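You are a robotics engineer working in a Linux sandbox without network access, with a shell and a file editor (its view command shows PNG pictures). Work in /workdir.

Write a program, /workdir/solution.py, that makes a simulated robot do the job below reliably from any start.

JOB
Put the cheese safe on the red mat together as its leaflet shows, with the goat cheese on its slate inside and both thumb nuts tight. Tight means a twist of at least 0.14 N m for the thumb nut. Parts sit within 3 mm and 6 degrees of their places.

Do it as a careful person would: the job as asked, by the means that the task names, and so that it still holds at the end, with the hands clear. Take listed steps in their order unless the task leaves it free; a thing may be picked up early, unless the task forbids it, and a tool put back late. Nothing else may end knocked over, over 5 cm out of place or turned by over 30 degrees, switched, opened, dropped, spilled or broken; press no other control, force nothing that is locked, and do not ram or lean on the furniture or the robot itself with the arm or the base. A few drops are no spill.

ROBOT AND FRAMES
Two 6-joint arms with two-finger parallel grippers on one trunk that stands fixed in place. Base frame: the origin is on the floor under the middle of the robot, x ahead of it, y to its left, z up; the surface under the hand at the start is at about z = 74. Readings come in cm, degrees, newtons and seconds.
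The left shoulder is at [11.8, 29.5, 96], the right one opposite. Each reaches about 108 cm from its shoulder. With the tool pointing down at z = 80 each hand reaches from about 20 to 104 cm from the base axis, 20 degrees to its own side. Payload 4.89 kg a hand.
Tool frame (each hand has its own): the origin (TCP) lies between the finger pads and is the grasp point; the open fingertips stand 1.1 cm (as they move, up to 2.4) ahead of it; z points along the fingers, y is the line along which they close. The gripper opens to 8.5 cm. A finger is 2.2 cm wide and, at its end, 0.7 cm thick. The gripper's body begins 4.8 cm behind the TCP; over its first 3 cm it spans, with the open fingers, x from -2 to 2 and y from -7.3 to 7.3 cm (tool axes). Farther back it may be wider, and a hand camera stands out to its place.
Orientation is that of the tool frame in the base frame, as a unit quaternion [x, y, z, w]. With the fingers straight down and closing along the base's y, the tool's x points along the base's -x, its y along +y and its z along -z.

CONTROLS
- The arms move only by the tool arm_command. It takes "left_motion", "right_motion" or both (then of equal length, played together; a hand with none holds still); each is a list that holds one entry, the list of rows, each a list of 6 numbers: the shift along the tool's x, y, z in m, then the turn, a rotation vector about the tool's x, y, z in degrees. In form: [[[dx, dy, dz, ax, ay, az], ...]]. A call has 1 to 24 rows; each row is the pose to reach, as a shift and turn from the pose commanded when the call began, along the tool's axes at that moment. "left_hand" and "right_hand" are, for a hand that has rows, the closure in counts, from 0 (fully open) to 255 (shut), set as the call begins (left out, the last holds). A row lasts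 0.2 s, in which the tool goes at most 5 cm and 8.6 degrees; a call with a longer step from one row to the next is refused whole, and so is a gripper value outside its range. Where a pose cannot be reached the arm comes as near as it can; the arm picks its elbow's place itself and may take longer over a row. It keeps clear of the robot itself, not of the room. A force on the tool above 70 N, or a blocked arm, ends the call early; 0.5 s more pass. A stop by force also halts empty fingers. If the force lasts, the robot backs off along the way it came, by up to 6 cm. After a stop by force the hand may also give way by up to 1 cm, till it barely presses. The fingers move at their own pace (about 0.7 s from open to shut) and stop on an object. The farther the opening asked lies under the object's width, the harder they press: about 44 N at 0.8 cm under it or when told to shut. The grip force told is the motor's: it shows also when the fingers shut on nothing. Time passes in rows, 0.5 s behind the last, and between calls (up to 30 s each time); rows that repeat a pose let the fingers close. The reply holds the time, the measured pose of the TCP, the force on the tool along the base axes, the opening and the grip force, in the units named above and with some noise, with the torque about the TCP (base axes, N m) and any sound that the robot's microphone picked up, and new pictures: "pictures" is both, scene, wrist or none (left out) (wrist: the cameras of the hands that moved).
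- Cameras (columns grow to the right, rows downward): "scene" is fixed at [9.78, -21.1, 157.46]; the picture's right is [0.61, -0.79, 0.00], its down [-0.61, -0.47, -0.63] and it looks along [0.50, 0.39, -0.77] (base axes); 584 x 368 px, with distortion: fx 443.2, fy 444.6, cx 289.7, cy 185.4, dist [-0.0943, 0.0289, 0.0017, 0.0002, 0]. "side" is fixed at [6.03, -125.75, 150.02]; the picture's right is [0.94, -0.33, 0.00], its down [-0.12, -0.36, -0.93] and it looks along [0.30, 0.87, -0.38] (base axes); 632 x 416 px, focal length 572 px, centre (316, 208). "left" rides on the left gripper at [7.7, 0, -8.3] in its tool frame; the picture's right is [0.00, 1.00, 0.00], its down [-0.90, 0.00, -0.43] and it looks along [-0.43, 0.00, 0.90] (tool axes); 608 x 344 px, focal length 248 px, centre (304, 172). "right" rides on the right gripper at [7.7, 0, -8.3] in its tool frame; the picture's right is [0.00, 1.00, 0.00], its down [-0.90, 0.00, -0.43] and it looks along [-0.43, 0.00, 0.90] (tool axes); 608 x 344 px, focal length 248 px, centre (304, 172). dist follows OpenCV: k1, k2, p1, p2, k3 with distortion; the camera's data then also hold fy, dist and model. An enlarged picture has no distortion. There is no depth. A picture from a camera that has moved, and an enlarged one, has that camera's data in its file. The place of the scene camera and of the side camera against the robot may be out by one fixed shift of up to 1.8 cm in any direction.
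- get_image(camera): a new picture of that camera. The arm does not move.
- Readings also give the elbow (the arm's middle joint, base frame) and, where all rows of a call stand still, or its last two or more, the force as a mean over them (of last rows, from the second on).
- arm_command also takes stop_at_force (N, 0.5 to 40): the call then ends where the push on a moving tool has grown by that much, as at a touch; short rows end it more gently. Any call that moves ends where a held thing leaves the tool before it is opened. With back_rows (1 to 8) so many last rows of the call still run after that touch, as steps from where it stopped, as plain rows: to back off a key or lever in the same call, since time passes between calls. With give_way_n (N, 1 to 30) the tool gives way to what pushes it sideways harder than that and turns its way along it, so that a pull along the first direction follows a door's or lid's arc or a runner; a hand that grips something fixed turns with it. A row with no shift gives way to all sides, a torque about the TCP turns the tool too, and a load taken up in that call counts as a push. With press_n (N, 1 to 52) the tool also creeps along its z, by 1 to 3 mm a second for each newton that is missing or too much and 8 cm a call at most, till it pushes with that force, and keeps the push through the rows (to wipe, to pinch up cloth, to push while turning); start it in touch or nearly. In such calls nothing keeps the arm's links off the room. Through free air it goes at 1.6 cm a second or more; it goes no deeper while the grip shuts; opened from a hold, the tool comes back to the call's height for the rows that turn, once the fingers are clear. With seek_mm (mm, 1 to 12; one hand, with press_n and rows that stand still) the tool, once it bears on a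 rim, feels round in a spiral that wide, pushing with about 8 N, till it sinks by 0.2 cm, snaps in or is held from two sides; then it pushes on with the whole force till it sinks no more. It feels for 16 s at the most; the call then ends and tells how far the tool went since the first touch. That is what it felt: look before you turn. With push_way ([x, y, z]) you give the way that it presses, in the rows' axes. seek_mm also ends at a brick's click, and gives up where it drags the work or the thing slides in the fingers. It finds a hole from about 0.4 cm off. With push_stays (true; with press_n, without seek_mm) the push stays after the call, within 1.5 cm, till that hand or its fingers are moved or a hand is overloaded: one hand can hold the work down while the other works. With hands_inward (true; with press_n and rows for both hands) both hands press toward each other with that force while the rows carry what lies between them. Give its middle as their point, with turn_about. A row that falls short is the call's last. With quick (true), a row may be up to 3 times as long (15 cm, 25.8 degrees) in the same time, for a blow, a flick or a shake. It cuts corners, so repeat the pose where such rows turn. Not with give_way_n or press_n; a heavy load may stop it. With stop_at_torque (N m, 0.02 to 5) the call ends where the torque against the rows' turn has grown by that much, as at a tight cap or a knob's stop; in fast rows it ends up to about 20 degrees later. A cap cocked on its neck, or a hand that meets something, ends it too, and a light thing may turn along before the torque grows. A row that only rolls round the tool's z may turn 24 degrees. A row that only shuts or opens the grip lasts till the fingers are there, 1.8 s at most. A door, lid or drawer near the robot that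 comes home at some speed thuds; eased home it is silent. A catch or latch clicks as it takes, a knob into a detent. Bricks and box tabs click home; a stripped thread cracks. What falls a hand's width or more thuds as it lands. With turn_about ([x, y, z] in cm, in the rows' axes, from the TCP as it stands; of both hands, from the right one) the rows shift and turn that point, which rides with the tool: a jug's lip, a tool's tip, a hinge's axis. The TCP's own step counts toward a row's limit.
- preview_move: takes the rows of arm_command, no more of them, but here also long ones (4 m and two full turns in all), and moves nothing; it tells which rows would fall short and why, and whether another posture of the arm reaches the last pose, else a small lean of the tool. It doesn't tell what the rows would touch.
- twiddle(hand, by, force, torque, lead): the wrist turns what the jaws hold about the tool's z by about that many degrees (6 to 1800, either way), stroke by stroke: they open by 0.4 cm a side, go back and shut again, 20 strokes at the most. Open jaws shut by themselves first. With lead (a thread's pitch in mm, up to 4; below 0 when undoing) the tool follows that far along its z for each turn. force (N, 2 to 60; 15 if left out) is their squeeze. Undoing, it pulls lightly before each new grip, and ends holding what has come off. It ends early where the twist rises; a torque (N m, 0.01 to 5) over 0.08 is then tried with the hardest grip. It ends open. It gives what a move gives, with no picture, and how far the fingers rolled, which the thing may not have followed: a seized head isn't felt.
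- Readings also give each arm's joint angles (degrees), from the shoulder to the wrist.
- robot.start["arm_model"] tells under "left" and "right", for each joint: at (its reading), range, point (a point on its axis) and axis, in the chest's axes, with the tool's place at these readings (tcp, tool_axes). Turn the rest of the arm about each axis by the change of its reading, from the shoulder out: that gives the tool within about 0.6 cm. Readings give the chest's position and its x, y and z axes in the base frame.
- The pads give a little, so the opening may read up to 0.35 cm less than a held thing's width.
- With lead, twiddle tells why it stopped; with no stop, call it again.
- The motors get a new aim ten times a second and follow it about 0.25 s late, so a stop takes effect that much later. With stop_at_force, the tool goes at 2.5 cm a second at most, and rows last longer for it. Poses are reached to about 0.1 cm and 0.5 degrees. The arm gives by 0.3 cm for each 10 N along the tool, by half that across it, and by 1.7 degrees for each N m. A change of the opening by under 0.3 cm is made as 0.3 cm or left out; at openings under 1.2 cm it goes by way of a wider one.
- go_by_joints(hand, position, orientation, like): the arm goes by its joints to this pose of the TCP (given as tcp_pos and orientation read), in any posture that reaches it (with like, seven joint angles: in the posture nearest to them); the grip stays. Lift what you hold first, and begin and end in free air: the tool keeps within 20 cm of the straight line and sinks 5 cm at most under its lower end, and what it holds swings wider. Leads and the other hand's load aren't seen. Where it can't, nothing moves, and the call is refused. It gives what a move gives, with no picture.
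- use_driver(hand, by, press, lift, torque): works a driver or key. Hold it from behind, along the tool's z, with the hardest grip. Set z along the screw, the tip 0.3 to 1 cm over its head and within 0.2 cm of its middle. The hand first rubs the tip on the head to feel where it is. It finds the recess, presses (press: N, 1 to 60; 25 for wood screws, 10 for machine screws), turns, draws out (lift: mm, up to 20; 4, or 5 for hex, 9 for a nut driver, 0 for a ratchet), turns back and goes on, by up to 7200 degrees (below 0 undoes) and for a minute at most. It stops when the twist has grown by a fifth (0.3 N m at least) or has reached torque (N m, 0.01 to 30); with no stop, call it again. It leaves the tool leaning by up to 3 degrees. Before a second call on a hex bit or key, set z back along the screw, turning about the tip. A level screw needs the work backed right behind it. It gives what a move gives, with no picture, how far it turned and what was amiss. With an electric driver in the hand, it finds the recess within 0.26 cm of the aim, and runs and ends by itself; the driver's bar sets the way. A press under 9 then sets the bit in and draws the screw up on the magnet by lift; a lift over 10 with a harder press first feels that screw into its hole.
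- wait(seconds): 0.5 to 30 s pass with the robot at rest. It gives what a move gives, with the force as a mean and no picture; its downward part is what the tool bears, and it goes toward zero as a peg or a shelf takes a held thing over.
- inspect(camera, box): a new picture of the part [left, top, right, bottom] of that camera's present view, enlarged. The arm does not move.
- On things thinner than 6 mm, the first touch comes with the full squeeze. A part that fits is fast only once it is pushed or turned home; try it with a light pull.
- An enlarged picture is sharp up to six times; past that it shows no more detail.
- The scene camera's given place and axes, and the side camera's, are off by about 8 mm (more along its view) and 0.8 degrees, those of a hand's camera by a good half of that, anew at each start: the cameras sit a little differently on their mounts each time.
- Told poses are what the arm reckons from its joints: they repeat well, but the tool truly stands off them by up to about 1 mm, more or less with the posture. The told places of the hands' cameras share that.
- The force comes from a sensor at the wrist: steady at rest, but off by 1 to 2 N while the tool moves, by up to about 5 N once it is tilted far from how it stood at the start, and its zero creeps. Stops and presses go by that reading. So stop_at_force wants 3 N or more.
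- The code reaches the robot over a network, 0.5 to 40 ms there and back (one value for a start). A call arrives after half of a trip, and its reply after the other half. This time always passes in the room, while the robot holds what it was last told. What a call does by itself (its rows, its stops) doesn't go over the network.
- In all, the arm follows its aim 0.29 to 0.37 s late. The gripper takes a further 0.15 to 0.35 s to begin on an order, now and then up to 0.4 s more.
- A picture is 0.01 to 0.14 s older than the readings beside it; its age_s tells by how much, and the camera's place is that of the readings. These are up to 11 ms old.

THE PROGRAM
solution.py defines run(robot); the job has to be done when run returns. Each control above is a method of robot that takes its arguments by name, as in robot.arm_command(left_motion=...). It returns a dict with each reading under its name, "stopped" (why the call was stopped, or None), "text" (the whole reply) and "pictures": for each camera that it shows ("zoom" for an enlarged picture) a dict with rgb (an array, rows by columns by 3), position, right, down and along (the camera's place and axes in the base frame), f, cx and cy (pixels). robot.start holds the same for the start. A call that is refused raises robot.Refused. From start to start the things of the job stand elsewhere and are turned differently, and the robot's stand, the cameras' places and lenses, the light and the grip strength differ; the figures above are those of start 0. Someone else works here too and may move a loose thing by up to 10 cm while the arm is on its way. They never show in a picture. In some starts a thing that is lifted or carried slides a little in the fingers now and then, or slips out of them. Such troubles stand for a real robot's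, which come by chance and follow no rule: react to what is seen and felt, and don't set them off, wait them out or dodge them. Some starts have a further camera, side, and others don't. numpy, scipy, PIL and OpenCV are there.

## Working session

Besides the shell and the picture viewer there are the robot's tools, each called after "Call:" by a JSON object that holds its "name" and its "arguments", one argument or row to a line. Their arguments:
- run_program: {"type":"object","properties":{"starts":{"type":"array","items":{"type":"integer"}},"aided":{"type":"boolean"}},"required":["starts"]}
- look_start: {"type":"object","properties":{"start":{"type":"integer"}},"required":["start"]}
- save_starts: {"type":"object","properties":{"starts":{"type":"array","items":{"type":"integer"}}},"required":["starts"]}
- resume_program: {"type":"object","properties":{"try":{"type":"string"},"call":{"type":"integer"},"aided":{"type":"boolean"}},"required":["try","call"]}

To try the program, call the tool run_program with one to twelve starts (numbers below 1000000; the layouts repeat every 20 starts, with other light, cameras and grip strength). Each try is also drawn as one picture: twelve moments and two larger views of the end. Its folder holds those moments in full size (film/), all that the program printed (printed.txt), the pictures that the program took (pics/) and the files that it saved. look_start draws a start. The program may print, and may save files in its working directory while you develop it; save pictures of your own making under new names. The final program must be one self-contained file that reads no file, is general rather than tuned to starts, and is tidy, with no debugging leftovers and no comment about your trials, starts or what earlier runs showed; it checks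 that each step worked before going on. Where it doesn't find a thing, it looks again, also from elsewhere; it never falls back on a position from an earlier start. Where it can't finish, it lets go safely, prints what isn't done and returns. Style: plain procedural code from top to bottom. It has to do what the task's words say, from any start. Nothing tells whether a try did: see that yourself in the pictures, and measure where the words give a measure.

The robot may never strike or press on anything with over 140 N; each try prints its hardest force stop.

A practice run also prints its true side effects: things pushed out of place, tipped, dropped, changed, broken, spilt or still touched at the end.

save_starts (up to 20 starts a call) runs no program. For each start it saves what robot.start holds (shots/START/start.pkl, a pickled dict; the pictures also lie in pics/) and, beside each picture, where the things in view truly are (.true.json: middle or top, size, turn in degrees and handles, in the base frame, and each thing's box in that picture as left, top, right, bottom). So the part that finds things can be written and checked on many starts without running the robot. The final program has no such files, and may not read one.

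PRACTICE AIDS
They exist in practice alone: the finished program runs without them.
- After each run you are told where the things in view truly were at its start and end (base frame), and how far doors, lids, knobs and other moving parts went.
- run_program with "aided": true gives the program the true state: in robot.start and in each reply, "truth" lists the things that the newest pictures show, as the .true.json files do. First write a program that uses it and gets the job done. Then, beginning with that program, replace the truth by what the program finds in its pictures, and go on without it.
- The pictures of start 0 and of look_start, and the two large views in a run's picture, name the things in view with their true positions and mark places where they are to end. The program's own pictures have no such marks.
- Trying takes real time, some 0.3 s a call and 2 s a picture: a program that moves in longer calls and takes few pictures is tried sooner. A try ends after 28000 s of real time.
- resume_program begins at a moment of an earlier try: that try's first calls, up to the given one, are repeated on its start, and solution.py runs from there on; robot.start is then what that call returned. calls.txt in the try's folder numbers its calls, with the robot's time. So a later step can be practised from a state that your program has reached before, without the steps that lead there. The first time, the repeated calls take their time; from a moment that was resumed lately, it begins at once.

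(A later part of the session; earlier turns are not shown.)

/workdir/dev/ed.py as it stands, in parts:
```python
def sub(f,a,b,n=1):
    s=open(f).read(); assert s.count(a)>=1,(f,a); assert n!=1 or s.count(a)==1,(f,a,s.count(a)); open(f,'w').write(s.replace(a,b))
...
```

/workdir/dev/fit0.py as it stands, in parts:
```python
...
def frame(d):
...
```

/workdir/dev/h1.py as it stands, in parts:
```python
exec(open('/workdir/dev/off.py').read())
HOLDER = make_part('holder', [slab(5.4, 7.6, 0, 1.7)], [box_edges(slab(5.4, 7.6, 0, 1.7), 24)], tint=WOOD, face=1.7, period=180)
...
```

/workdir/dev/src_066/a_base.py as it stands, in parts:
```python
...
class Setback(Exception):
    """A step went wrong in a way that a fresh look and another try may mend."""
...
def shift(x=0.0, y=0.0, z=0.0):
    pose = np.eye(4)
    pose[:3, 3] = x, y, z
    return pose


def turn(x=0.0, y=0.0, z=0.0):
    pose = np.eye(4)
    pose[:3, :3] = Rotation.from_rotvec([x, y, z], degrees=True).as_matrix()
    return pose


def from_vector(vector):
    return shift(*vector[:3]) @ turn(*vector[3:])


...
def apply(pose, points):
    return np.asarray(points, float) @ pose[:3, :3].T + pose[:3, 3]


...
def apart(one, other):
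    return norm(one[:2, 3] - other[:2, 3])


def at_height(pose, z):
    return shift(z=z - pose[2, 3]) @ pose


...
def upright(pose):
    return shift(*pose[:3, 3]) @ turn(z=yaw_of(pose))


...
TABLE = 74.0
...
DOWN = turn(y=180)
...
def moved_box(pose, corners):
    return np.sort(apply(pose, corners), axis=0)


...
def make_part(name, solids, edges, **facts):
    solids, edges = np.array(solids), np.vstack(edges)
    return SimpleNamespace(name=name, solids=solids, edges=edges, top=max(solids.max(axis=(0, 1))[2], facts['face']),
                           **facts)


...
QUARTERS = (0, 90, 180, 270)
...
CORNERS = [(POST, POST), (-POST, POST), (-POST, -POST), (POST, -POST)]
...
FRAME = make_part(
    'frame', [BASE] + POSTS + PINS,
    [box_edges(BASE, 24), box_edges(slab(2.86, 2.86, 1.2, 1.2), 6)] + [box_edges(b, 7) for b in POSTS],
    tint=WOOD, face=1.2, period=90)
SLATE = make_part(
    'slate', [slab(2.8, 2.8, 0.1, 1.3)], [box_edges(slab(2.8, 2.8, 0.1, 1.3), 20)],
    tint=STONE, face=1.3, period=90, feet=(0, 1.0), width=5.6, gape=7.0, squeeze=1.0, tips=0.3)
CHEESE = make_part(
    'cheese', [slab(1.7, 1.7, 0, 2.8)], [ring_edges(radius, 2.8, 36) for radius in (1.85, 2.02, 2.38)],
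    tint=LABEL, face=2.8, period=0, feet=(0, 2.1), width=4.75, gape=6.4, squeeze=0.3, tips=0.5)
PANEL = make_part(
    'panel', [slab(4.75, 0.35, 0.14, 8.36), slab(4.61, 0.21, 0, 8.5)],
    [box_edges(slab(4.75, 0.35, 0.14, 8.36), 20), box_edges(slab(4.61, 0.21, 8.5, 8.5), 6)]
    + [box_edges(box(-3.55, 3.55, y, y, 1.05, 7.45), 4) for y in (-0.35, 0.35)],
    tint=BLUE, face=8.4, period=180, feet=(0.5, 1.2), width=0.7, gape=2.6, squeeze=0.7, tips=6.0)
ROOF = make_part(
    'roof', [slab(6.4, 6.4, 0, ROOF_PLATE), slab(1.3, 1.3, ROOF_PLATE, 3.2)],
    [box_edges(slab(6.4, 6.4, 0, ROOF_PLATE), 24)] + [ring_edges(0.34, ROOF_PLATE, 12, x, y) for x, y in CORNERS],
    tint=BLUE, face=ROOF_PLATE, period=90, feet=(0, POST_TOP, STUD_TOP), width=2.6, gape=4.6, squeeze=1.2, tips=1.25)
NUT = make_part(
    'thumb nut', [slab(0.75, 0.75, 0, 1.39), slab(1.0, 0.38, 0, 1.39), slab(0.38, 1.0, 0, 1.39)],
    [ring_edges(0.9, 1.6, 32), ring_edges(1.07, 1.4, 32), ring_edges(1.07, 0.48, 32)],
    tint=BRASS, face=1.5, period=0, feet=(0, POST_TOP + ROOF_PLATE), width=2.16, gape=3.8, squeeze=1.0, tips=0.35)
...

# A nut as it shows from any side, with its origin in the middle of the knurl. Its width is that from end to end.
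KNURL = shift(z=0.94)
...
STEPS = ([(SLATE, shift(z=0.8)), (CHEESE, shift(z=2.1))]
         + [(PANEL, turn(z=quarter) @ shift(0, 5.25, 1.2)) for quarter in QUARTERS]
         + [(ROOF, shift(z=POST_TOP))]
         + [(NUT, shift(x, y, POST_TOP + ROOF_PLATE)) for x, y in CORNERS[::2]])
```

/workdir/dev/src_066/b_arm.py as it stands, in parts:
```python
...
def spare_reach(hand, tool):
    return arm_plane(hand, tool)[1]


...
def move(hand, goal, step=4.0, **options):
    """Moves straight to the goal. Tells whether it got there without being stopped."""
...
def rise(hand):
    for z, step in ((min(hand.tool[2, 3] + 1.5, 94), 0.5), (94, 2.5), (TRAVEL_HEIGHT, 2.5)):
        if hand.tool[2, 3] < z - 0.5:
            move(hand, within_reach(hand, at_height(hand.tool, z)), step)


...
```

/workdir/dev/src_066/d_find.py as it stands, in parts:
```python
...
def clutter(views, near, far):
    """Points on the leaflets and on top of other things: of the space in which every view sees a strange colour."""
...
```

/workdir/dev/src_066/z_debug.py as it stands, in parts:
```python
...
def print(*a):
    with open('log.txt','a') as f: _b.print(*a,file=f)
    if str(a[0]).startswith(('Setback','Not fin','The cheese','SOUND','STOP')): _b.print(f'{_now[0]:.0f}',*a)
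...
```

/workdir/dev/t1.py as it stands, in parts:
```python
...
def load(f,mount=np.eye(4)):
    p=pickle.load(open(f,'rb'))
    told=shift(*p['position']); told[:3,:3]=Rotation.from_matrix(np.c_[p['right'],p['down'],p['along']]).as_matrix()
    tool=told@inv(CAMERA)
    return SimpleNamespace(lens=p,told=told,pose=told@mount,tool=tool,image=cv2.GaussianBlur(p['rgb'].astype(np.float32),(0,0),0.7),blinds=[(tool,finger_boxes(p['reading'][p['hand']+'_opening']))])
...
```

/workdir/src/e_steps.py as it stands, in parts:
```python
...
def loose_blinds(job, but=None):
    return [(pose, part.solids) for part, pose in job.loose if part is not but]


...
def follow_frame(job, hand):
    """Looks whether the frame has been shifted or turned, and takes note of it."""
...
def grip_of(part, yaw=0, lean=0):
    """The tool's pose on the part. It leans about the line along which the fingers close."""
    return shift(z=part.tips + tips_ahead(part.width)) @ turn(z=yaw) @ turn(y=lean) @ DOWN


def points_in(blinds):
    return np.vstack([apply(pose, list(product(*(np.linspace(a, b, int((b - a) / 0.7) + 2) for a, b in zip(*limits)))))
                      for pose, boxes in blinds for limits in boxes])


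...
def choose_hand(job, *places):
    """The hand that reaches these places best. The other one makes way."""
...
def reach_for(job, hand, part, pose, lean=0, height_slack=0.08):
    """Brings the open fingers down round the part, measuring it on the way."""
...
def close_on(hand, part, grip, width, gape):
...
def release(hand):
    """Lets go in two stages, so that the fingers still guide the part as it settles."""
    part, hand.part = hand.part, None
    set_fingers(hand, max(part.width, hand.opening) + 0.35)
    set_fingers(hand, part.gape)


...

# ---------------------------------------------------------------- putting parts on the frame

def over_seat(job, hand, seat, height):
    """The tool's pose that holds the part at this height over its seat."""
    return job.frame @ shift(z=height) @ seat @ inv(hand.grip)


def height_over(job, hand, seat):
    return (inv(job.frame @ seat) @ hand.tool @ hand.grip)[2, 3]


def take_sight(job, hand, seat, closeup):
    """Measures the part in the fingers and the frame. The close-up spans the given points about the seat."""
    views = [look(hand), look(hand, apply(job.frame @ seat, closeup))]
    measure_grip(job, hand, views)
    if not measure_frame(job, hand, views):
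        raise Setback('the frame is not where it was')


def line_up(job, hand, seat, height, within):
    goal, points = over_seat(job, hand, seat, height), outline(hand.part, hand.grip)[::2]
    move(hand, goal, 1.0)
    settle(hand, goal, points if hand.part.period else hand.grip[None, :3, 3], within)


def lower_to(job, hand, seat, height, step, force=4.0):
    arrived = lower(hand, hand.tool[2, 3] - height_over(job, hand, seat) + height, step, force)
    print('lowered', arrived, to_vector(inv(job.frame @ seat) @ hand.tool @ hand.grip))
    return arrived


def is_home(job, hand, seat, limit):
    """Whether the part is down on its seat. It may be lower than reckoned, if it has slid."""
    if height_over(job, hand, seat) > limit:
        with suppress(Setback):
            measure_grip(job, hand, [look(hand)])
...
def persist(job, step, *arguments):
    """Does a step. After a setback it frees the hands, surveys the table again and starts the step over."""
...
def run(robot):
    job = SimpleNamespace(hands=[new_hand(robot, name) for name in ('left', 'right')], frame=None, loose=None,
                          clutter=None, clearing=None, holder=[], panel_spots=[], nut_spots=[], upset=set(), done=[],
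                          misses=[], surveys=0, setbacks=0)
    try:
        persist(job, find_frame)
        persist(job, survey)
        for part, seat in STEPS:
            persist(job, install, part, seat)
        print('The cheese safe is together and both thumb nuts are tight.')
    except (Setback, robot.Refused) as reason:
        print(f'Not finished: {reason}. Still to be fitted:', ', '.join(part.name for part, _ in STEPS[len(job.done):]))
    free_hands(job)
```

```bash
cd /workdir; cat src/d_find.py
```

```text
# ---------------------------------------------------------------- finding things on the table

CELL = 0.25
PLAN = np.stack(np.meshgrid(np.arange(22, 100, CELL), np.arange(-62, 52, CELL), indexing='ij'), axis=-1)


def table_white(view):
    pixels = view.image[::4, ::4].reshape(-1, 3)
    low, high = np.percentile(pixels.min(axis=1), (75, 95))
    return np.median(pixels[(pixels.min(axis=1) >= low) & (pixels.min(axis=1) <= high)], axis=0)


def off_tint(image, white, tint):
    """How far each pixel is from a tint, in units of the tint's spread."""
    red, green, blue = np.log(np.maximum(image, 3) / white).transpose(2, 0, 1)
    return norm((np.dstack([red - green, green - blue, green]) - tint[0]) / tint[1], axis=2)


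def likeness(view, tint):
    return np.float32(np.exp(-0.5 * off_tint(view.image, table_white(view), tint) ** 4))


def rim_of(part):
    """The edge samples round the part's top."""
    return part.edges[(abs(part.edges[:, 0, 2] - part.face) < 0.15) & (part.edges[:, 1, 2] == 0)]


def shows_tint(view, part, pose):
    spots = project(view.lens, apply(inv(view.pose) @ pose, [rim_of(part)[:, 0] * (0.7, 0.7, 1)]))
    return np.median(off_tint(sample(view.image, spots), view.white, part.tint)) < 3


def uncovered(view, blinds=(), margin=0.0):
    """Marks the pixels that none of the blinds covers."""
    mask = np.pad(np.ones(np.subtract(view.image.shape[:2], 4), np.float32), 2)
    for pose, boxes in [*view.blinds, *blinds]:
        for low, high in boxes:
            corners = apply(inv(view.pose) @ pose, corners_of(low - margin, high + margin))
            cv2.fillConvexPoly(mask, cv2.convexHull(project(view.lens, corners).astype(np.int32)), 0)
    return mask


def cut_below(boxes, z):
    return np.maximum(boxes[boxes[:, 1, 2] > z], (-np.inf, -np.inf, z))


def from_above(view, image, z, stride=1):
    """Lays the picture on the plan of the table, as if all that it shows were at the height z."""
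    plan = PLAN[::stride, ::stride]
    return sample(image, project(view.lens, apply(inv(view.pose), np.dstack([plan, np.full(plan.shape[:2], z)]))))


def likely_places(views, part, foot, blinds=()):
    """Where the part may stand, by the outline and colour of its top. Gives scores and poses, the best first."""
    total, weight = 0, 0.7
    blinds = [(pose, cut_below(boxes, foot + part.face - pose[2, 3])) for pose, boxes in blinds]
    for view in views:
        image, colour, seen = (from_above(view, layer, foot + part.face) for layer in (
            view.image, likeness(view, part.tint), uncovered(view, blinds, 0.3)))
        total += seen[..., None] * np.dstack([edge_field(image, 0.8), colour])
        weight += seen[..., None]
    rim = rim_of(part)
    reach = norm(rim[:, 0, :2], axis=1).max()
    half, yaws, scores = int(reach / CELL) + 2, np.arange(0, part.period or 1, np.degrees(0.3 / reach)), []
    for yaw in yaws:
        points, along = (apply(turn(z=yaw), rim[:, k])[:, :2] for k in (0, 1))
        kernels = np.zeros((3, 2 * half + 1, 2 * half + 1), np.float32)
        values = along[:, 0] ** 2 - along[:, 1] ** 2, -2 * along[:, 0] * along[:, 1], 1
        for kernel, value, size in zip(kernels, values, (1, 1, 0.7)):
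            np.add.at(kernel, tuple(np.rint(size * points / CELL).astype(int).T + half), value / np.float32(len(rim)))
        straight, slanted, colour = (cv2.filter2D(layer, -1, kernel)
                                     for layer, kernel in zip(cv2.split(total / weight), kernels))
        scores.append((straight + slanted) * colour)
    best = np.max(scores, axis=0)
    peaks = zip(*np.nonzero((best == cv2.dilate(best, np.ones((13, 13)))) & (best > 0.03)))
    return sorted(((best[at], shift(*PLAN[at], foot) @ turn(z=yaws[np.argmax([s[at] for s in scores])]))
                   for at in peaks), key=lambda place: -place[0])


def ground(views, *tints):
    """Marks the places on the plan at which most views show one of these tints."""
    votes = [(np.max([likeness(view, tint) for tint in tints], axis=0) - 0.5) * uncovered(view) for view in views]
    return cv2.medianBlur(sum(from_above(view, vote, TABLE) for view, vote in zip(views, votes)), 5) > 0.2


def table_ends(views):
    """The x of the table's near edge, and of the red mat's far edge, behind which the leaflets lean."""
    near = np.argmax(ground(views, BARE, RED_MAT)[:, 120:-80].mean(axis=1) > 0.4)
    far = len(PLAN) - 1 - np.argmax(ground(views, RED_MAT)[::-1].sum(axis=1) > 10 / CELL)
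    return PLAN[[near, far], 0, 0]


def clearing(views):
    """The place in front of the robot that has the most bare table round it, above all to either side."""
    room = np.minimum(distance_transform_edt(ground(views, BARE, RED_MAT), (CELL, 0.6 * CELL)), 10)
    room = (room - 0.05 * norm(PLAN - (44, 0), axis=2)) * (abs(PLAN - (43, 0)) < (9, 20)).all(axis=2)
    return shift(*PLAN[np.unravel_index(room.argmax(), room.shape)], TABLE)


def clutter(views, near, far):
    """Points on the leaflets and on top of other things: of the space in which every view sees a strange colour."""
    floor, masks = (np.eye(4), [box(near - 25, near + 1.5, -90, 90, TABLE, TABLE)]), []
    for view in views:
        usual = np.max([likeness(view, tint) for tint in (PLAIN, RED_MAT, YELLOW_MAT, WOOD, BLUE)], axis=0)
        strange = cv2.dilate(cv2.erode(np.float32(usual < 0.5), np.ones((5, 5))), np.ones((7, 7)))
        masks.append(np.dstack([strange, 1 - strange]) * uncovered(view, [floor])[..., None])
    solid, top = True, TABLE
    for z in TABLE + np.arange(1, 16):
        strange, usual = cv2.split(sum(from_above(view, mask, z, 2) for view, mask in zip(views, masks)))
        solid = solid & (strange > 0.5) & (usual < 0.5)
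        top = top + solid
    top = np.maximum(top, TABLE + np.minimum(1.85 * (PLAN[::2, ::2, 0] - far - 2.5), 27))
    return np.dstack([PLAN[::2, ::2], top])[top > TABLE + 1]


# ---------------------------------------------------------------- finding panels and nuts that have fallen

def blueness(view):
    red, _, blue = np.log(np.maximum(view.image, 3) / view.white).transpose(2, 0, 1)
    return np.float32(np.clip((blue - red - 0.05) / 0.15, 0, 1))


def blue_space(views, space, blinds):
    """How surely each point of a grid in space looks blue from all sides."""
    total, weight = 0, 0.5
    for view in views:
        spots = project(view.lens, apply(inv(view.pose), space)).reshape(len(space), -1, 2)
        seen = sample(uncovered(view, blinds, 0.2), spots)
        total, weight = total + seen * sample(blueness(view), spots), weight + seen
    return (total / weight).reshape(space.shape[:3]) ** 3


def blue_spots(views, blinds, far):
    """The places on the table at which there is most blue."""
    plan = PLAN[(PLAN[:, 0, 0] > 26) & (PLAN[:, 0, 0] < far + 2)][::2, ::2]
    space = np.stack([np.dstack([plan, np.full(plan.shape[:2], TABLE + z)]) for z in np.arange(0.5, 14)], axis=2)
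    blue = cv2.GaussianBlur(blue_space(views, space, blinds).max(axis=2), (0, 0), 7)
    peaks = zip(*np.nonzero((blue == cv2.dilate(blue, np.ones((15, 15)))) & (blue > 0.02)))
    peaks = sorted(peaks, key=lambda at: -blue[at])[:4]
    print('spots', [(plan[at].tolist(), round(float(blue[at]), 3)) for at in peaks])
    return [shift(*plan[at], TABLE) for at in peaks]


def blue_rings(views, centre, blinds):
    """A few different rough poses of a panel's middle near the centre, at which its rails would look bluest."""
    space = centre + 0.5 * np.mgrid[-28:29, -28:29, -22:23].transpose(1, 2, 3, 0)
    blue, tries = blue_space(views, space, blinds) * (space[..., 2] > TABLE - 0.1), []
    for tilt, spin in product(range(0, 91, 10), range(0, 180, 10)):
        for yaw in np.linspace(0, 360, int(35 * np.sin(np.radians(tilt))) + 2)[1:]:
            attitude = turn(z=yaw) @ turn(x=90 - tilt) @ turn(y=spin)
            cells = np.rint(2 * apply(attitude, RING) + 12).astype(int)
            scores = sum(blue[i:i + 33, j:j + 33, k:k + 21] for i, j, k in cells)
            at = np.add(np.unravel_index(scores.argmax(), scores.shape), 12)
            tries.append((scores.max(), shift(*space[tuple(at)]) @ attitude))
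    rings = []
    for _, ring in sorted(tries, key=lambda item: -item[0]):
        if len(rings) < 6 and all(abs(apply(inv(other) @ ring, RING)[:, 1]).max() > 1 for other in rings):
            rings.append(ring)
    return rings


def fit_panel(views, middle, blinds):
    """Tries ever smaller changes of a panel's rough pose, by edges and colour, and then fits its edges."""
    chance = np.random.default_rng(0)
    layers = [(edge_field(view.image, 1.5), blueness(view)) for view in views]
    for size in 0.8 ** np.arange(10):
        changes, scores = size * chance.normal(size=(200, 6)) * (0.4, 0.4, 0.4, 6, 6, 6), 0
        turns = Rotation.from_rotvec(changes[:, 3:], degrees=True).as_matrix().transpose(0, 2, 1)
        for view, (field, blue) in zip(views, layers):
            points, _, normals, _ = visible_edges(view, PANEL, middle @ inv(MIDDLE), blinds)
            moved = np.vstack([RING, apply(inv(MIDDLE), points)]) @ turns + changes[:, None, :3]
            spots = project(view.lens, apply(inv(view.pose) @ middle, moved))
            scores += edge_scores(field, spots[:, len(RING):], normals).sum(axis=1)
            scores += 2 * pixels_at(blue, spots[:, :len(RING)]).sum(axis=1)
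        middle = middle @ from_vector(changes[np.argsort(-scores)[:5]].mean(axis=0))
    pose, share, matches = fit(views, PANEL, middle @ inv(MIDDLE), (1, 1, 1, 8, 8, 8), blinds, (0.2, 0.1, 0.06, 0.06))
    return pose, share if sum(len(match.points) for match in matches) > 120 else 0.0


def levelled(panel):
    """A panel that lies nearly flat is pressed flat by the first touch."""
    tilt = np.degrees(np.cross(panel[:3, 1] * np.sign(panel[2, 1]), (0, 0, 1)))
    middle = shift(*(panel @ MIDDLE)[:3, 3])
    return middle @ turn(*tilt) @ inv(middle) @ panel if norm(tilt) < 7 else panel


def panels_in(views, centre, blinds):
    """The poses of all panels near the centre."""
    found = []
    while len(found) < 4:
        known = blinds + [(pose, RAILS) for pose in found]
        results = [fit_panel(views, ring @ turn(y=spin), known)
                   for ring in blue_rings(views, centre, known) for spin in (0, 90)]
        results = [(pose, share) for pose, share in results if share > 0.62
                   and all(norm((pose - other) @ MIDDLE[:, 3]) > 1 or abs(pose[:, 1] @ other[:, 1]) < 0.99
                           for other in found)]
        if not results:
            break
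        found.append(levelled(max(results, key=lambda result: result[1])[0]))
        print('  panel', to_vector(found[-1] @ MIDDLE), np.round([share for _, share in results], 2))
    return found


def nut_in(views, spot, blinds):
    """The pose of the knurl of a nut that rests near the spot in any way, or None."""
    space = spot[:3, 3] + 0.13 * np.mgrid[-12:13, -12:13, 4:25].reshape(3, -1).T
    layers = [(edge_field(view.image, 0.002 * view.lens['f']), project(view.lens, apply(inv(view.pose), space)))
              for view in views]
    middle, results = len(space) // 2, []
    for tilt in range(0, 181, 18):
        tries = []
        for yaw in np.linspace(0, 360, int(24 * np.sin(np.radians(tilt))) + 2)[1:]:
            attitude, scores = turn(z=yaw) @ turn(y=tilt), []
            for view, (field, pixels) in zip(views, layers):
                _, spots, normals, _ = visible_edges(view, TUMBLED_NUT, shift(*space[middle]) @ attitude)
                scores.append(edge_scores(field, spots[::3] + (pixels - pixels[middle])[:, None], normals[::3]))
            scores = np.hstack(scores).mean(axis=1)
            tries.append((scores.max(), shift(*space[scores.argmax()]) @ attitude))
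        results += [fit(views, TUMBLED_NUT, guess, (0.5, 0.5, 0.5, 10, 10, 0.01), blinds, (0.2, 0.1, 0.06, 0.06))
                    for _, guess in sorted(tries, key=lambda item: -item[0])[:3]]
    pose, share, matches = max(results, key=lambda result: result[1])
    print('  nut', round(share, 2), pose[:3, 3], round(tilt_of(pose)))
    return pose if share > 0.61 and sum(len(match.points) for match in matches) > 60 else None
```

```bash
cd /workdir; cat > dev/r1.py <<'E'
exec(open('dev/off.py').read())
import json
for s in range(20):
    fs=glob.glob(f'runs/0[56]*_start{s+60}/log.txt')+glob.glob(f'runs/0[3-6]*_start{s+100}/log.txt')
    l=[x for x in open(sorted(fs)[-1]) if x.startswith('studs')][-1]
    v=np.array(l.split('[')[2].replace(']','').split(),float); F=from_vector(v)
    out=[]
    for x,y in CORNERS:
        tool=F@shift(x,y,10.65+2.8+0.35+2.39)@DOWN
        out.append(max(spare_reach(SimpleNamespace(side=k),tool) for k in(1,-1)))
    tool=F@shift(0,0,97.5-74)@DOWN
    p=[max(spare_reach(SimpleNamespace(side=k),F@turn(z=q)@shift(0,5.25,1.2+11.5+6+2.43)@DOWN) for k in(1,-1)) for q in QUARTERS]
    print(s,v[[0,1,5]],np.round(out,1),np.round(p,1))
E
python dev/r1.py; ls shots/16 shots/16/pics 2>/dev/null | head -20
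```

```text
0 [ 59.24   4.78 -96.92] [19.4 22.5 32.1 26.8] [18.9 25.4 27.6 21.3]
1 [ 62.23  -2.12 -85.35] [18.9 18.  26.2 28.3] [15.1 20.4 23.6 21.8]
shots/16:
pics
start.pkl

shots/16/pics:
000_left.json
000_left.png
000_left.true.json
000_right.json
000_right.png
000_right.true.json
000_scene.json
000_scene.png
000_scene.true.json
000_side.json
000_side.png
000_side.true.jsonTraceback (most recent call last):
  File "/workdir/dev/r1.py", line 5, in <module>
    l=[x for x in open(sorted(fs)[-1]) if x.startswith('studs')][-1]
      ~~~~~~~~~~~~~~~~~~~~~~~~~~~~~~~~~~~~~~~~~~~~~~~~~~~~~~~~~~^^^^
IndexError: list index out of range
```

View /workdir/runs/066_start76/survey2.jpg

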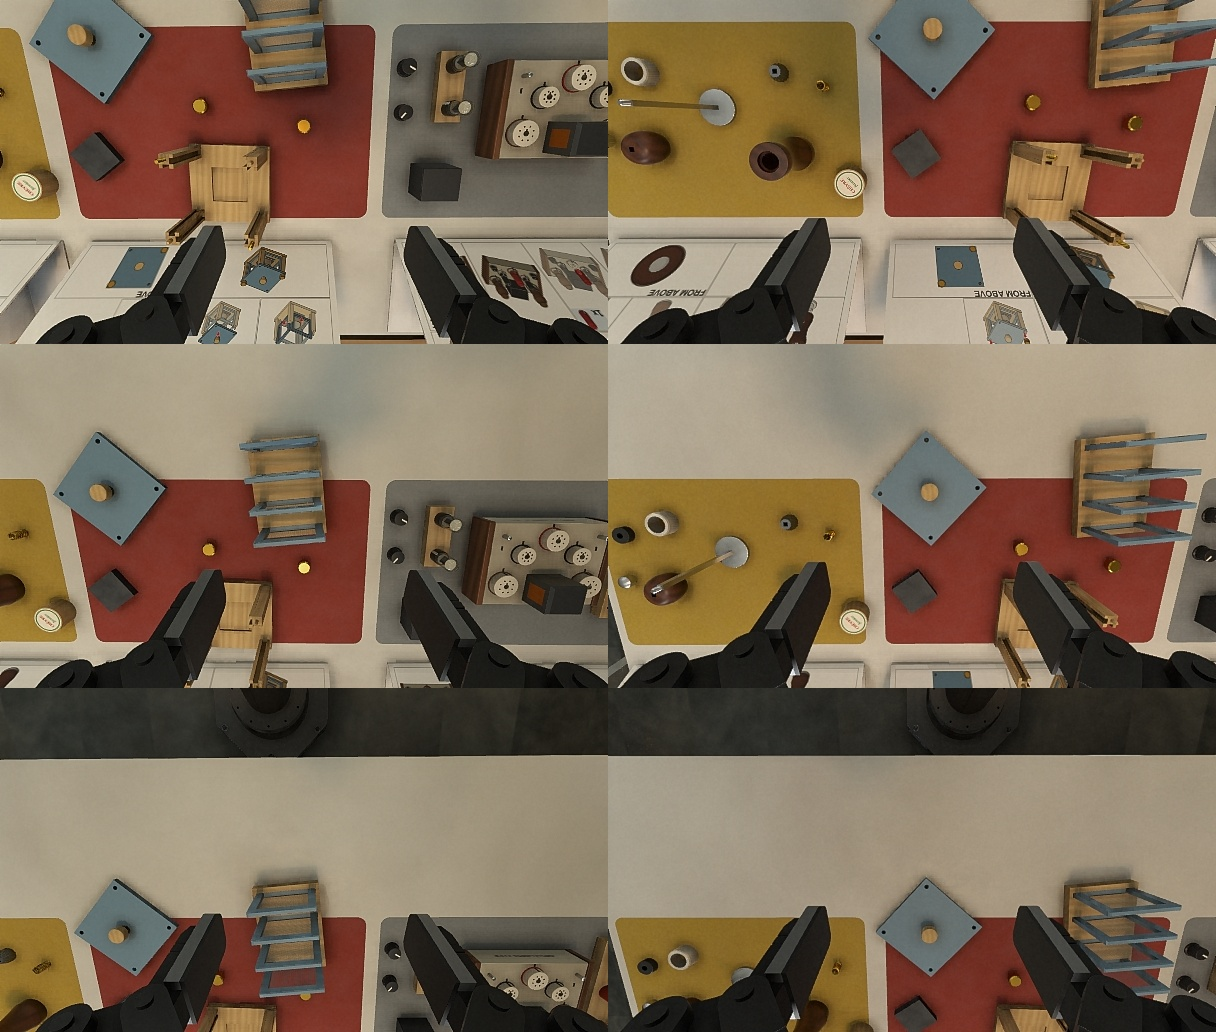

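```bash
cd /workdir; cat > dev/r1.py <<'E'
exec(open('dev/off.py').read())
import json
for s in range(20):
    fs=glob.glob(f'runs/06[06]_start{s+60}/log.txt')
    l=[x for x in open(sorted(fs)[-1]) if x.startswith('studs')][-1]
    v=np.array(l.split('[')[2].replace(']','').split(),float); F=from_vector(v)
    out=[]
    for h in (2.8,0):
      for x,y in CORNERS[::2]:
        tool=F@shift(x,y,10.65+h+0.35+2.39)@DOWN
        out.append(max(spare_reach(SimpleNamespace(side=k),tool) for k in(1,-1)))
    p=[max(spare_reach(SimpleNamespace(side=k),F@turn(z=q)@shift(0,5.25,1.2+10+6+2.43)@DOWN) for k in(1,-1)) for q in QUARTERS]
    print(s,v[[0,1,5]],np.round(out,1),np.round(p,1))
E
python dev/r1.py; cat shots/16/pics/000_scene.true.json | python -c "
import json,sys
d=json.load(sys.stdin)
for t in (d if isinstance(d,list) else d.get('things',d)): print({k:v for k,v in t.items() if k!='box'})" | cut -c1-220
```

```text
0 [ 59.24   4.78 -96.92] [19.4 32.1 20.1 33.1] [19.4 26.  28.2 21.9]
1 [ 62.23  -2.12 -85.35] [18.9 26.2 19.6 27.1] [15.6 20.9 24.2 22.4]
2 [ 61.05   5.85 -87.91] [16.8 31.4 17.5 32.4] [18.8 25.7 26.9 19.9]
3 [ 70.31  -4.43 169.8 ] [23.2  8.2 24.1  8.9] [17.9 10.8 12.1 18.5]
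4 [  60.29   -0.06 -101.7 ] [21.6 28.4 22.4 29.3] [16.9 22.3 24.7 24. ]
5 [ 55.62   5.39 -96.07] [21.7 35.3 22.5 36.3] [22.6 29.2 31.1 24.2]
6 [ 51.91  -6.46 -80.71] [29.2 33.3 30.1 34.3] [26.  27.8 34.6 32.5]
7 [ 59.17  -1.79 164.3 ] [30.6 18.1 31.6 18.9] [26.  19.  21.9 25. ]
8 [ 63.45  -4.48 -83.18] [18.8 23.9 19.5 24.7] [15.9 18.9 24.8 22.5]
9 [ 57.06   3.15 -99.28] [22.3 32.8 23.1 33.8] [20.1 26.7 28.9 24.6]
10 [ 66.7  -10.96 -78.7 ] [18.  25.3 18.8 26.1] [16.  19.3 25.6 22. ]
11 [ 72.48   2.83 -99.57] [ 9.7 20.  10.4 20.8] [ 7.4 13.8 16.9 12.7]
12 [ 58.38   0.28 -81.7 ] [20.5 30.6 21.3 31.5] [18.4 25.5 25.8 24. ]
13 [ 60.88   4.9  -91.65] [17.2 31.  18.  31.9] [18.3 25.1 26.7 20.2]
14 [ 59.17  -7.2  -89.97] [24.5 27.5 25.3 28.4] [21.  22.3 29.2 27.7]
15 [ 56.72   4.89 -98.02] [21.5 34.1 22.3 35.1] [21.4 28.  30.1 23.8]
16 [ 83.69   1.22 177.99] [ 8.9 -0.   9.6  0.5] [ 3.2 -2.8  4.   6.4]
17 [ 64.27   5.59 -80.58] [14.  28.9 14.7 29.8] [16.5 23.5 24.  16.9]
18 [ 66.88   4.52 -92.26] [12.7 25.8 13.4 26.7] [13.2 19.9 21.9 15.9]
19 [  70.95    8.35 -112.07] [11.1 22.6 11.8 23.5] [11.  16.3 21.  15.3]
{'name': 'cheese safe frame', 'centre': [83.7, 1.4, 79.7], 'size': [12.8, 12.8, 11.4], 'yaw': -2.0, 'tilt': 0, 'foot_top_z': [74.0, 85.4]}
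{'name': 'cheese slate', 'centre': [79.1, -19.7, 74.6], 'size': [5.6, 5.6, 1.3], 'yaw': 36.0, 'tilt': 0, 'foot_top_z': [74.0, 75.3]}
{'name': 'goat cheese box', 'centre': [83.5, -30.0, 75.4], 'size': [4.8, 4.8, 2.8], 'yaw': -137.0, 'tilt': 0, 'foot_top_z': [74.0, 76.8]}
{'name': 'gauze panel', 'centre': [55.0, 10.3, 78.7], 'size': [9.5, 0.7, 8.5], 'yaw': -85.0, 'tilt': 0, 'foot_top_z': [74.5, 83.0]}
{'name': 'gauze panel', 'centre': [59.2, 10.7, 78.7], 'size': [9.5, 0.7, 8.5], 'yaw': -85.0, 'tilt': 0, 'foot_top_z': [74.5, 83.0]}
{'name': 'gauze panel', 'centre': [63.4, 11.1, 78.7], 'size': [9.5, 0.7, 8.5], 'yaw': -85.0, 'tilt': 0, 'foot_top_z': [74.5, 83.0]}
{'name': 'gauze panel', 'centre': [67.5, 11.5, 78.7], 'size': [9.5, 0.7, 8.5], 'yaw': -85.0, 'tilt': 0, 'foot_top_z': [74.5, 83.0]}
{'name': 'cheese safe roof', 'centre': [61.9, -17.5, 75.6], 'size': [12.8, 12.8, 3.2], 'yaw': 48.0, 'tilt': 0, 'foot_top_z': [74.0, 77.2]}
{'name': 'thumb nut', 'centre': [74.4, 13.4, 74.8], 'size': [2.2, 2.2, 1.6], 'yaw': -3.0, 'tilt': 0, 'foot_top_z': [74.0, 75.6]}
{'name': 'thumb nut', 'centre': [71.4, -2.3, 74.8], 'size': [2.2, 2.2, 1.6], 'yaw': -89.0, 'tilt': 0, 'foot_top_z': [74.0, 75.6]}
{'name': 'small valve', 'centre': [72.0, 35.0, 77.7], 'size': [2.3, 2.3, 6.3], 'yaw': -40.0, 'tilt': 0, 'foot_top_z': [74.6, 80.9]}
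{'name': 'small valve', 'centre': [66.0, 35.0, 77.7], 'size': [2.3, 2.3, 6.3], 'yaw': -125.0, 'tilt': 0, 'foot_top_z': [74.6, 80.9]}
{'name': 'control knob', 'centre': [72.5, 28.7, 74.9], 'size': [2.6, 2.6, 1.7], 'yaw': -130.0, 'tilt': 0, 'foot_top_z': [74.0, 75.7]}
{'name': 'short valve holder', 'centre': [69.0, 35.0, 74.8], 'size': [3.8, 10.0, 1.6], 'yaw': -90.0, 'tilt': 0, 'foot_top_z': [74.0, 75.6]}
{'name': 'control knob', 'centre': [66.0, 28.7, 74.9], 'size': [2.6, 2.6, 1.7], 'yaw': -30.0, 'tilt': 0, 'foot_top_z': [74.0, 75.7]}
{'name': 'transformer cover', 'centre': [83.0, 33.5, 76.3], 'size': [5.6, 5.0, 4.7], 'yaw': -90.0, 'tilt': 0, 'foot_top_z': [74.0, 78.7]}
```

```bash
cd /workdir; cat dev/ed.py; cat > /tmp/e1.py <<'E'
exec(open('dev/ed.py').read())
sub(A,'''# A nut as it shows from any side''','''# The frame as it is held by a post, with its origin under that post.
HANDLE = shift(5.2, 5.2)
HELD_FRAME = make_part(
    'frame', [moved_box(inv(HANDLE), b) for b in FRAME.solids], [FRAME.edges - np.outer((1, 0, 0, 0), HANDLE[:3, 3])],
    face=1.2, period=90, width=1.8, gape=4.0, squeeze=1.0, tips=6.8)

# A nut as it shows from any side''')
sub(E,'''# ---------------------------------------------------------------- putting parts on the frame

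''','''# ---------------------------------------------------------------- putting parts on the frame

def reach_at_studs(job, frame):
    """The reach that the better hand has to spare over the farther stud."""
    return min(max(spare_reach(hand, frame @ shift(z=3) @ seat @ grip_of(NUT)) for hand in job.hands)
               for part, seat in STEPS if part is NUT)


def draw_near(job):
    """Slides the empty frame a little towards the robot, if a stud stands at the end of the arms' reach."""
    if reach_at_studs(job, job.frame) > 2.2:
        return
    things = np.vstack([job.clutter[job.clutter[:, 0] < job.frame[0, 3]], points_in(loose_blinds(job) + job.holder)])

    def merit(way):
        gap = abs(apply(inv(way @ job.frame), things)[:, :2]).max(axis=1).min() - 6.4
        return min(reach_at_studs(job, way @ job.frame), 2.8) + min(2, 0.5 * gap, 20 * gap - 10) - 0.1 * norm(way[:2, 3])

    way = max((turn(z=heading) @ shift(-length) @ turn(z=-heading)
               for heading, length in product(range(-70, 71, 10), np.arange(0, 4.1, 0.5))), key=merit)
    post = min((job.frame @ turn(z=quarter) @ HANDLE for quarter in QUARTERS), key=lambda pose: pose[0, 3])
    hand = choose_hand(job, post)
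    print('draw', way[:2, 3], merit(way), reach_at_studs(job, job.frame), reach_at_studs(job, way @ job.frame))
    reach_for(job, hand, HELD_FRAME, at_height(upright(post), TABLE))
    close_on(hand, HELD_FRAME, grip_of(HELD_FRAME), HELD_FRAME.width, HELD_FRAME.gape)
    move(hand, way @ hand.tool, 0.2, stop_at_force=10)
    release(hand)
    rise(hand)
    goal = job.frame = way @ job.frame
    follow_frame(job, hand)
    if apart(job.frame, goal) > 1:
        raise Setback('the frame could not be drawn nearer')


''')
sub(E,'''        persist(job, survey)
''','''        persist(job, survey)
        persist(job, draw_near)
''')
E
python /tmp/e1.py && sh dev/build.sh && python -c "import solution"; sed -n 310,318p src/e_steps.py
```

```text
def sub(f,a,b,n=1):
    s=open(f).read(); assert s.count(a)>=1,(f,a); assert n!=1 or s.count(a)==1,(f,a,s.count(a)); open(f,'w').write(s.replace(a,b))
def between(f,a,b,new):
    s=open(f).read(); i=s.index(a); j=s.index(b,i); open(f,'w').write(s[:i]+new+s[j:])
A,B,C,D,E,Z=['/workdir/src/'+f for f in('a_base.py','b_arm.py','c_see.py','d_find.py','e_steps.py','z_debug.py')]
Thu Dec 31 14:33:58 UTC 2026
    return np.vstack([things, points_in([*built(job), *loose_blinds(job), *job.holder, *more])])


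def strain(hand, tool):
    """How awkward a pose is for the arm."""
    tilt, roll = tilt_of(tool @ DOWN), abs(wrist_roll(hand, tool))
    return (tilt / 70) ** 2 + (roll / 300) ** 2 + 100 * (tilt > 66 or roll > 160 or spare_reach(hand, tool) < 1)
```

Call:
{"name": "run_program", "arguments": {
  "starts": [76]
}}

```text
start 76: the program ran to its end; ended at 1288 s after 485 calls; force stops 0; side effects: none; picture: runs/067_start76/film.png
truly, at the start (base frame, cm): cheese safe frame middle [83.7, 1.4, 79.7], turned -2.0 degrees; cheese slate middle [79.1, -19.7, 74.6], turned 36.0 degrees; goat cheese box middle [83.5, -30.0, 75.4], turned -137.0 degrees; gauze panel middle [55.0, 10.3, 78.7], turned -85.0 degrees; gauze panel middle [59.2, 10.7, 78.7], turned -85.0 degrees; gauze panel middle [63.4, 11.1, 78.7], turned -85.0 degrees; gauze panel middle [67.5, 11.5, 78.7], turned -85.0 degrees; cheese safe roof middle [61.9, -17.5, 75.6], turned 48.0 degrees; thumb nut middle [74.4, 13.4, 74.8], turned -3.0 degrees; thumb nut middle [71.4, -2.3, 74.8], turned -89.0 degrees; small valve middle [66.0, 35.0, 77.7], turned -125.0 degrees; small valve middle [72.0, 35.0, 77.7], turned -40.0 degrees; control knob middle [66.0, 28.7, 74.9], turned -30.0 degrees; short valve holder middle [69.0, 35.0, 74.8], turned -90.0 degrees; control knob middle [72.5, 28.7, 74.9], turned -130.0 degrees; valve amplifier middle [72.5, 50.0, 78.3], turned -90.0 degrees
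truly, at the end (base frame, cm): cheese safe frame middle [81.4, 0.8, 79.7], turned -10.0 degrees; cheese slate middle [81.4, 0.8, 75.4], turned -10.0 degrees; goat cheese box middle [81.4, 0.8, 77.5], turned -67.0 degrees; gauze panel middle [76.2, 1.6, 79.4], turned -100.0 degrees; gauze panel middle [86.6, -0.1, 79.4], turned -100.0 degrees; gauze panel middle [80.5, -4.4, 79.4], turned 170.0 degrees; gauze panel middle [82.4, 6.0, 79.4], turned -10.0 degrees; cheese safe roof middle [81.3, 0.8, 85.4], turned 80.0 degrees; thumb nut middle [87.7, 5.2, 85.5], turned 83.0 degrees; thumb nut middle [75.2, -3.6, 85.5], turned -124.0 degrees; small valve middle [66.0, 35.0, 77.7], turned -125.0 degrees; grinding cone middle [67.0, -40.0, 74.9], turned -90.0 degrees; grinding ring middle [67.0, -60.0, 74.9], turned -90.0 degrees
1283 The cheese safe is together and both thumb nuts are tight.
```

```bash
cd /workdir; grep -n -A12 "^draw" runs/067_start76/log.txt | cut -c1-170; grep "^grip\|^twiddle\|over stud\|Setback\|STOP\|SOUND" runs/067_start76/log.txt | cut -c1-220
```

```text
5:draw [-3.  0.] -48.133773516316715 0.03511610222729189 2.7433020333028963
6-grip frame right [ 78.25  -3.69  74.   177.94] roll -21 clear 1.0 lean 0
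7-  [002 t=149 frame 0.96/0.95 n=285 [ 78.32  -3.77  74.04   0.14   0.14 177.76]]
8-  [003 t=154 frame 0.98/0.98 n=269 [ 78.31  -3.76  74.05   0.16   0.12 177.81]]
9-  [004 t=178 frame 0.92/0.92 n=303 [ 80.8    1.09  74.03   0.     0.   177.34]]
10-grip slate right [ 79.   -19.75  74.    36.42] roll 30 clear 2.24 lean 0
11-  [005 t=188 slate 1.00/1.00 n=110 [ 79.11 -19.83  74.06   0.04   0.06  35.96]]
12-  [006 t=193 slate 0.96/0.96 n=110 [ 79.1  -19.83  74.04  -0.06   0.13  35.96]]
13-  [007 t=212 slate 0.73/0.73 n=148 [80.8   1.1  87.38 -0.16  0.21 -2.66]]
14-in hand [ 0.01  0.02 -0.   -0.03  0.16  0.07] 0.73
15-  [008 t=212 frame 0.90/0.90 n=564 [ 80.79   1.17  74.03   0.02   0.04 177.34]]
16-  [009 t=219 slate 0.97/0.97 n=176 [80.77  1.26 76.81 -0.2   0.13 -2.62]]
17-in hand [ 0.01  0.02  0.   -0.05  0.04  0.08] 0.97
grip frame right [ 78.25  -3.69  74.   177.94] roll -21 clear 1.0 lean 0
grip slate right [ 79.   -19.75  74.    36.42] roll 30 clear 2.24 lean 0
grip cheese right [ 83.5  -30.25  74.     0.  ] roll -79 clear 1.65 lean 0
grip panel right [63.25 11.   74.5  94.02] roll 61 clear 1.15 lean 0
grip panel left [59.   10.75 74.5  94.02] roll -71 clear 0.81 lean -8
grip panel left [67.5  11.25 74.5  94.02] roll -71 clear 2.5 lean 0
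grip panel left [55.   10.25 74.5  94.02] roll -66 clear 3.0 lean 0
grip roof left [ 61.75 -17.75  74.    47.44] roll -5 clear 3.0 lean 0
grip thumb nut right [71.25 -2.5  74.    0.  ] roll -11 clear -0.17 lean 0
over stud [-0.03  0.02 -0.05 -0.14  0.19 -0.02]
grip thumb nut right [ 75.04  -4.    85.05 177.33] roll -2 clear 0.73 lean 0
twiddle {'by': 1800, 'force': 15, 'torque': 0.06, 'lead': 1.0} None 1050.0 7 [  75.11   -4.01   87.73    0.14    0.29 -132.46]
twiddle {'by': 1800, 'force': 15, 'torque': 0.06, 'lead': 1.0} None 900.0 6 [  75.06   -3.93   87.51    0.58   -0.58 -132.1 ]
twiddle {'by': 1800, 'force': 15, 'torque': 0.06, 'lead': 1.0} the twist at the wrist rose to the torque asked for 199.0 4 [74.94 -3.94 87.46 -0.23 -0.34 14.93]
twiddle {'by': 200, 'torque': 0.2} the twist at the wrist rose to the torque asked for 7.0 2 [74.96 -3.93 87.46 -0.23 -0.34  0.34]
grip thumb nut left [74.25 13.25 74.    0.  ] roll -98 clear 1.11 lean 0
over stud [-0.01  0.08  0.03  0.05  0.23  0.  ]
over stud [-0.03  0.06 -0.03 -0.43  0.48  0.07]
grip thumb nut left [ 87.24   5.21  85.05 171.3 ] roll -3 clear 0.73 lean 0
twiddle {'by': 1800, 'force': 15, 'torque': 0.06, 'lead': 1.0} None 870.0 6 [  87.31    5.22   88.03    0.68   -1.02 -169.09]
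twiddle {'by': 1800, 'force': 15, 'torque': 0.06, 'lead': 1.0} None 900.0 6 [  87.59    5.19   87.78    0.34   -1.02 -168.86]
twiddle {'by': 1800, 'force': 15, 'torque': 0.06, 'lead': 1.0} the twist at the wrist rose to the torque asked for 379.0 5 [ 87.57   5.15  87.68  -0.46  -0.93 -26.49]
twiddle {'by': 200, 'torque': 0.2} the twist at the wrist rose to the torque asked for 7.0 2 [ 87.55   5.16  87.68  -0.35  -0.82 -42.71]
```

View /workdir/runs/067_start76/film.png

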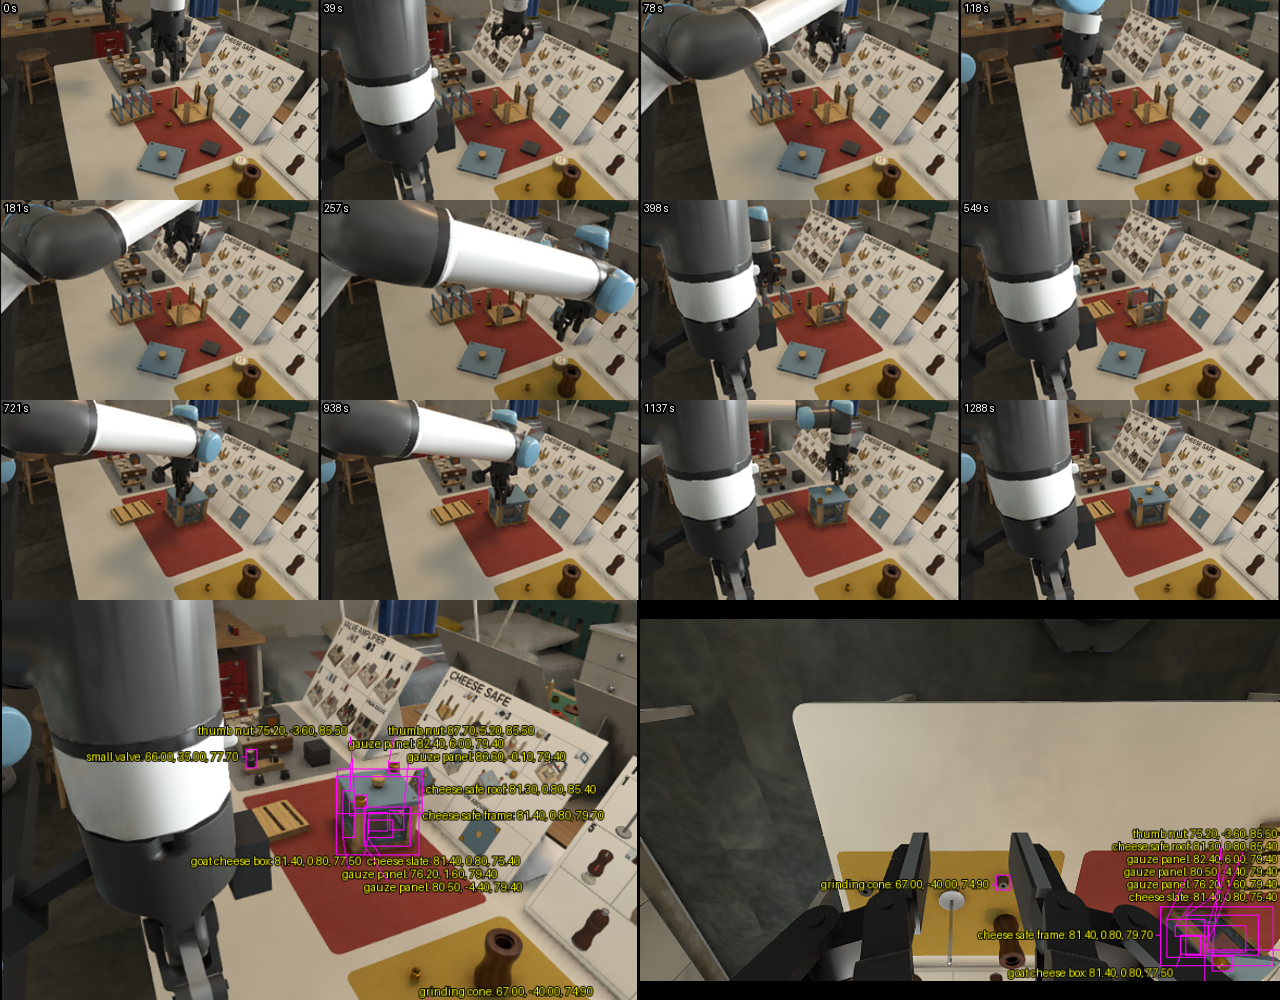

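```bash
cd /workdir; cat > dev/r2.py <<'E'
import pickle,numpy as np
src=''.join(open('/workdir/src/'+f).read() for f in('a_base.py','b_arm.py','c_see.py','d_find.py','e_steps.py'))
exec(src); np.set_printoptions(precision=2,suppress=True,linewidth=200)
d=pickle.load(open('runs/066_start76/job_0_123.6.pkl','rb')); P=[SLATE,CHEESE,PANEL,ROOF,NUT]
job=SimpleNamespace(**d); job.loose=[(P[i],q) for i,q in d['loose']]; job.hands=[SimpleNamespace(side=1),SimpleNamespace(side=-1)]
for n,t in (('clutter',job.clutter[job.clutter[:,0]<job.frame[0,3]]),('loose',points_in(loose_blinds(job))),('holder',points_in(job.holder))):
    g=abs(apply(inv(job.frame),t)[:,:2]).max(axis=1)-6.4
    print(n,g.min(),t[g<2.5])
print([(p.name,q[:3,3]) for p,q in job.loose])
E
python dev/r2.py
```

```text
clutter -1.9238622083785097 [[77.  -4.5 76. ]
 [77.  -4.  78. ]
 [77.  -3.5 77. ]
 [77.  -3.  76. ]
 [77.   6.  76. ]
 [77.5 -4.5 79. ]
 [77.5 -4.  81. ]
 [77.5 -3.5 81. ]
 [77.5 -3.  78. ]
 [77.5  6.  77. ]
 [77.5  6.5 78. ]
 [77.5  7.  77. ]
 [77.5  7.5 76. ]
 [78.  -5.  79. ]
 [78.  -4.5 80. ]
 [78.  -4.  82. ]
 [78.  -3.5 81. ]
 [78.  -3.  80. ]
 [78.   6.  77. ]
 [78.   6.5 78. ]
 [78.   7.  80. ]
 [78.   7.5 79. ]
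 [78.5 -5.  81. ]
 [78.5 -4.5 81. ]
 [78.5 -4.  82. ]
 [78.5 -3.5 81. ]
 [78.5 -3.  81. ]
 [78.5  6.  76. ]
 [78.5  6.5 78. ]
 [78.5  7.  79. ]
 [78.5  7.5 79. ]
 [79.  -4.5 82. ]
 [79.  -4.  82. ]
 [79.  -3.5 81. ]
 [79.  -3.  80. ]
 [79.   6.5 78. ]
 [79.   7.  78. ]
 [79.   7.5 78. ]
 [79.5 -4.  76. ]
 [79.5 -3.5 80. ]
 [79.5  6.5 77. ]
 [79.5  7.  77. ]
 [79.5  7.5 77. ]
 [80.   7.  76. ]]
loose 4.175309599002693 []
holder 8.364745610568695 []
[('slate', array([ 79.  , -19.75,  74.  ])), ('cheese', array([ 83.5 , -30.25,  74.  ])), ('panel', array([63.25, 11.  , 74.5 ])), ('panel', array([67.5 , 11.25, 74.5 ])), ('panel', array([59.  , 10.75, 74.5 ])), ('panel', array([55.  , 10.25, 74.5 ])), ('roof', array([ 61.75, -17.75,  74.  ])), ('thumb nut', array([71.25, -2.5 , 74.  ])), ('thumb nut', array([74.25, 13.25, 74.  ]))]
```

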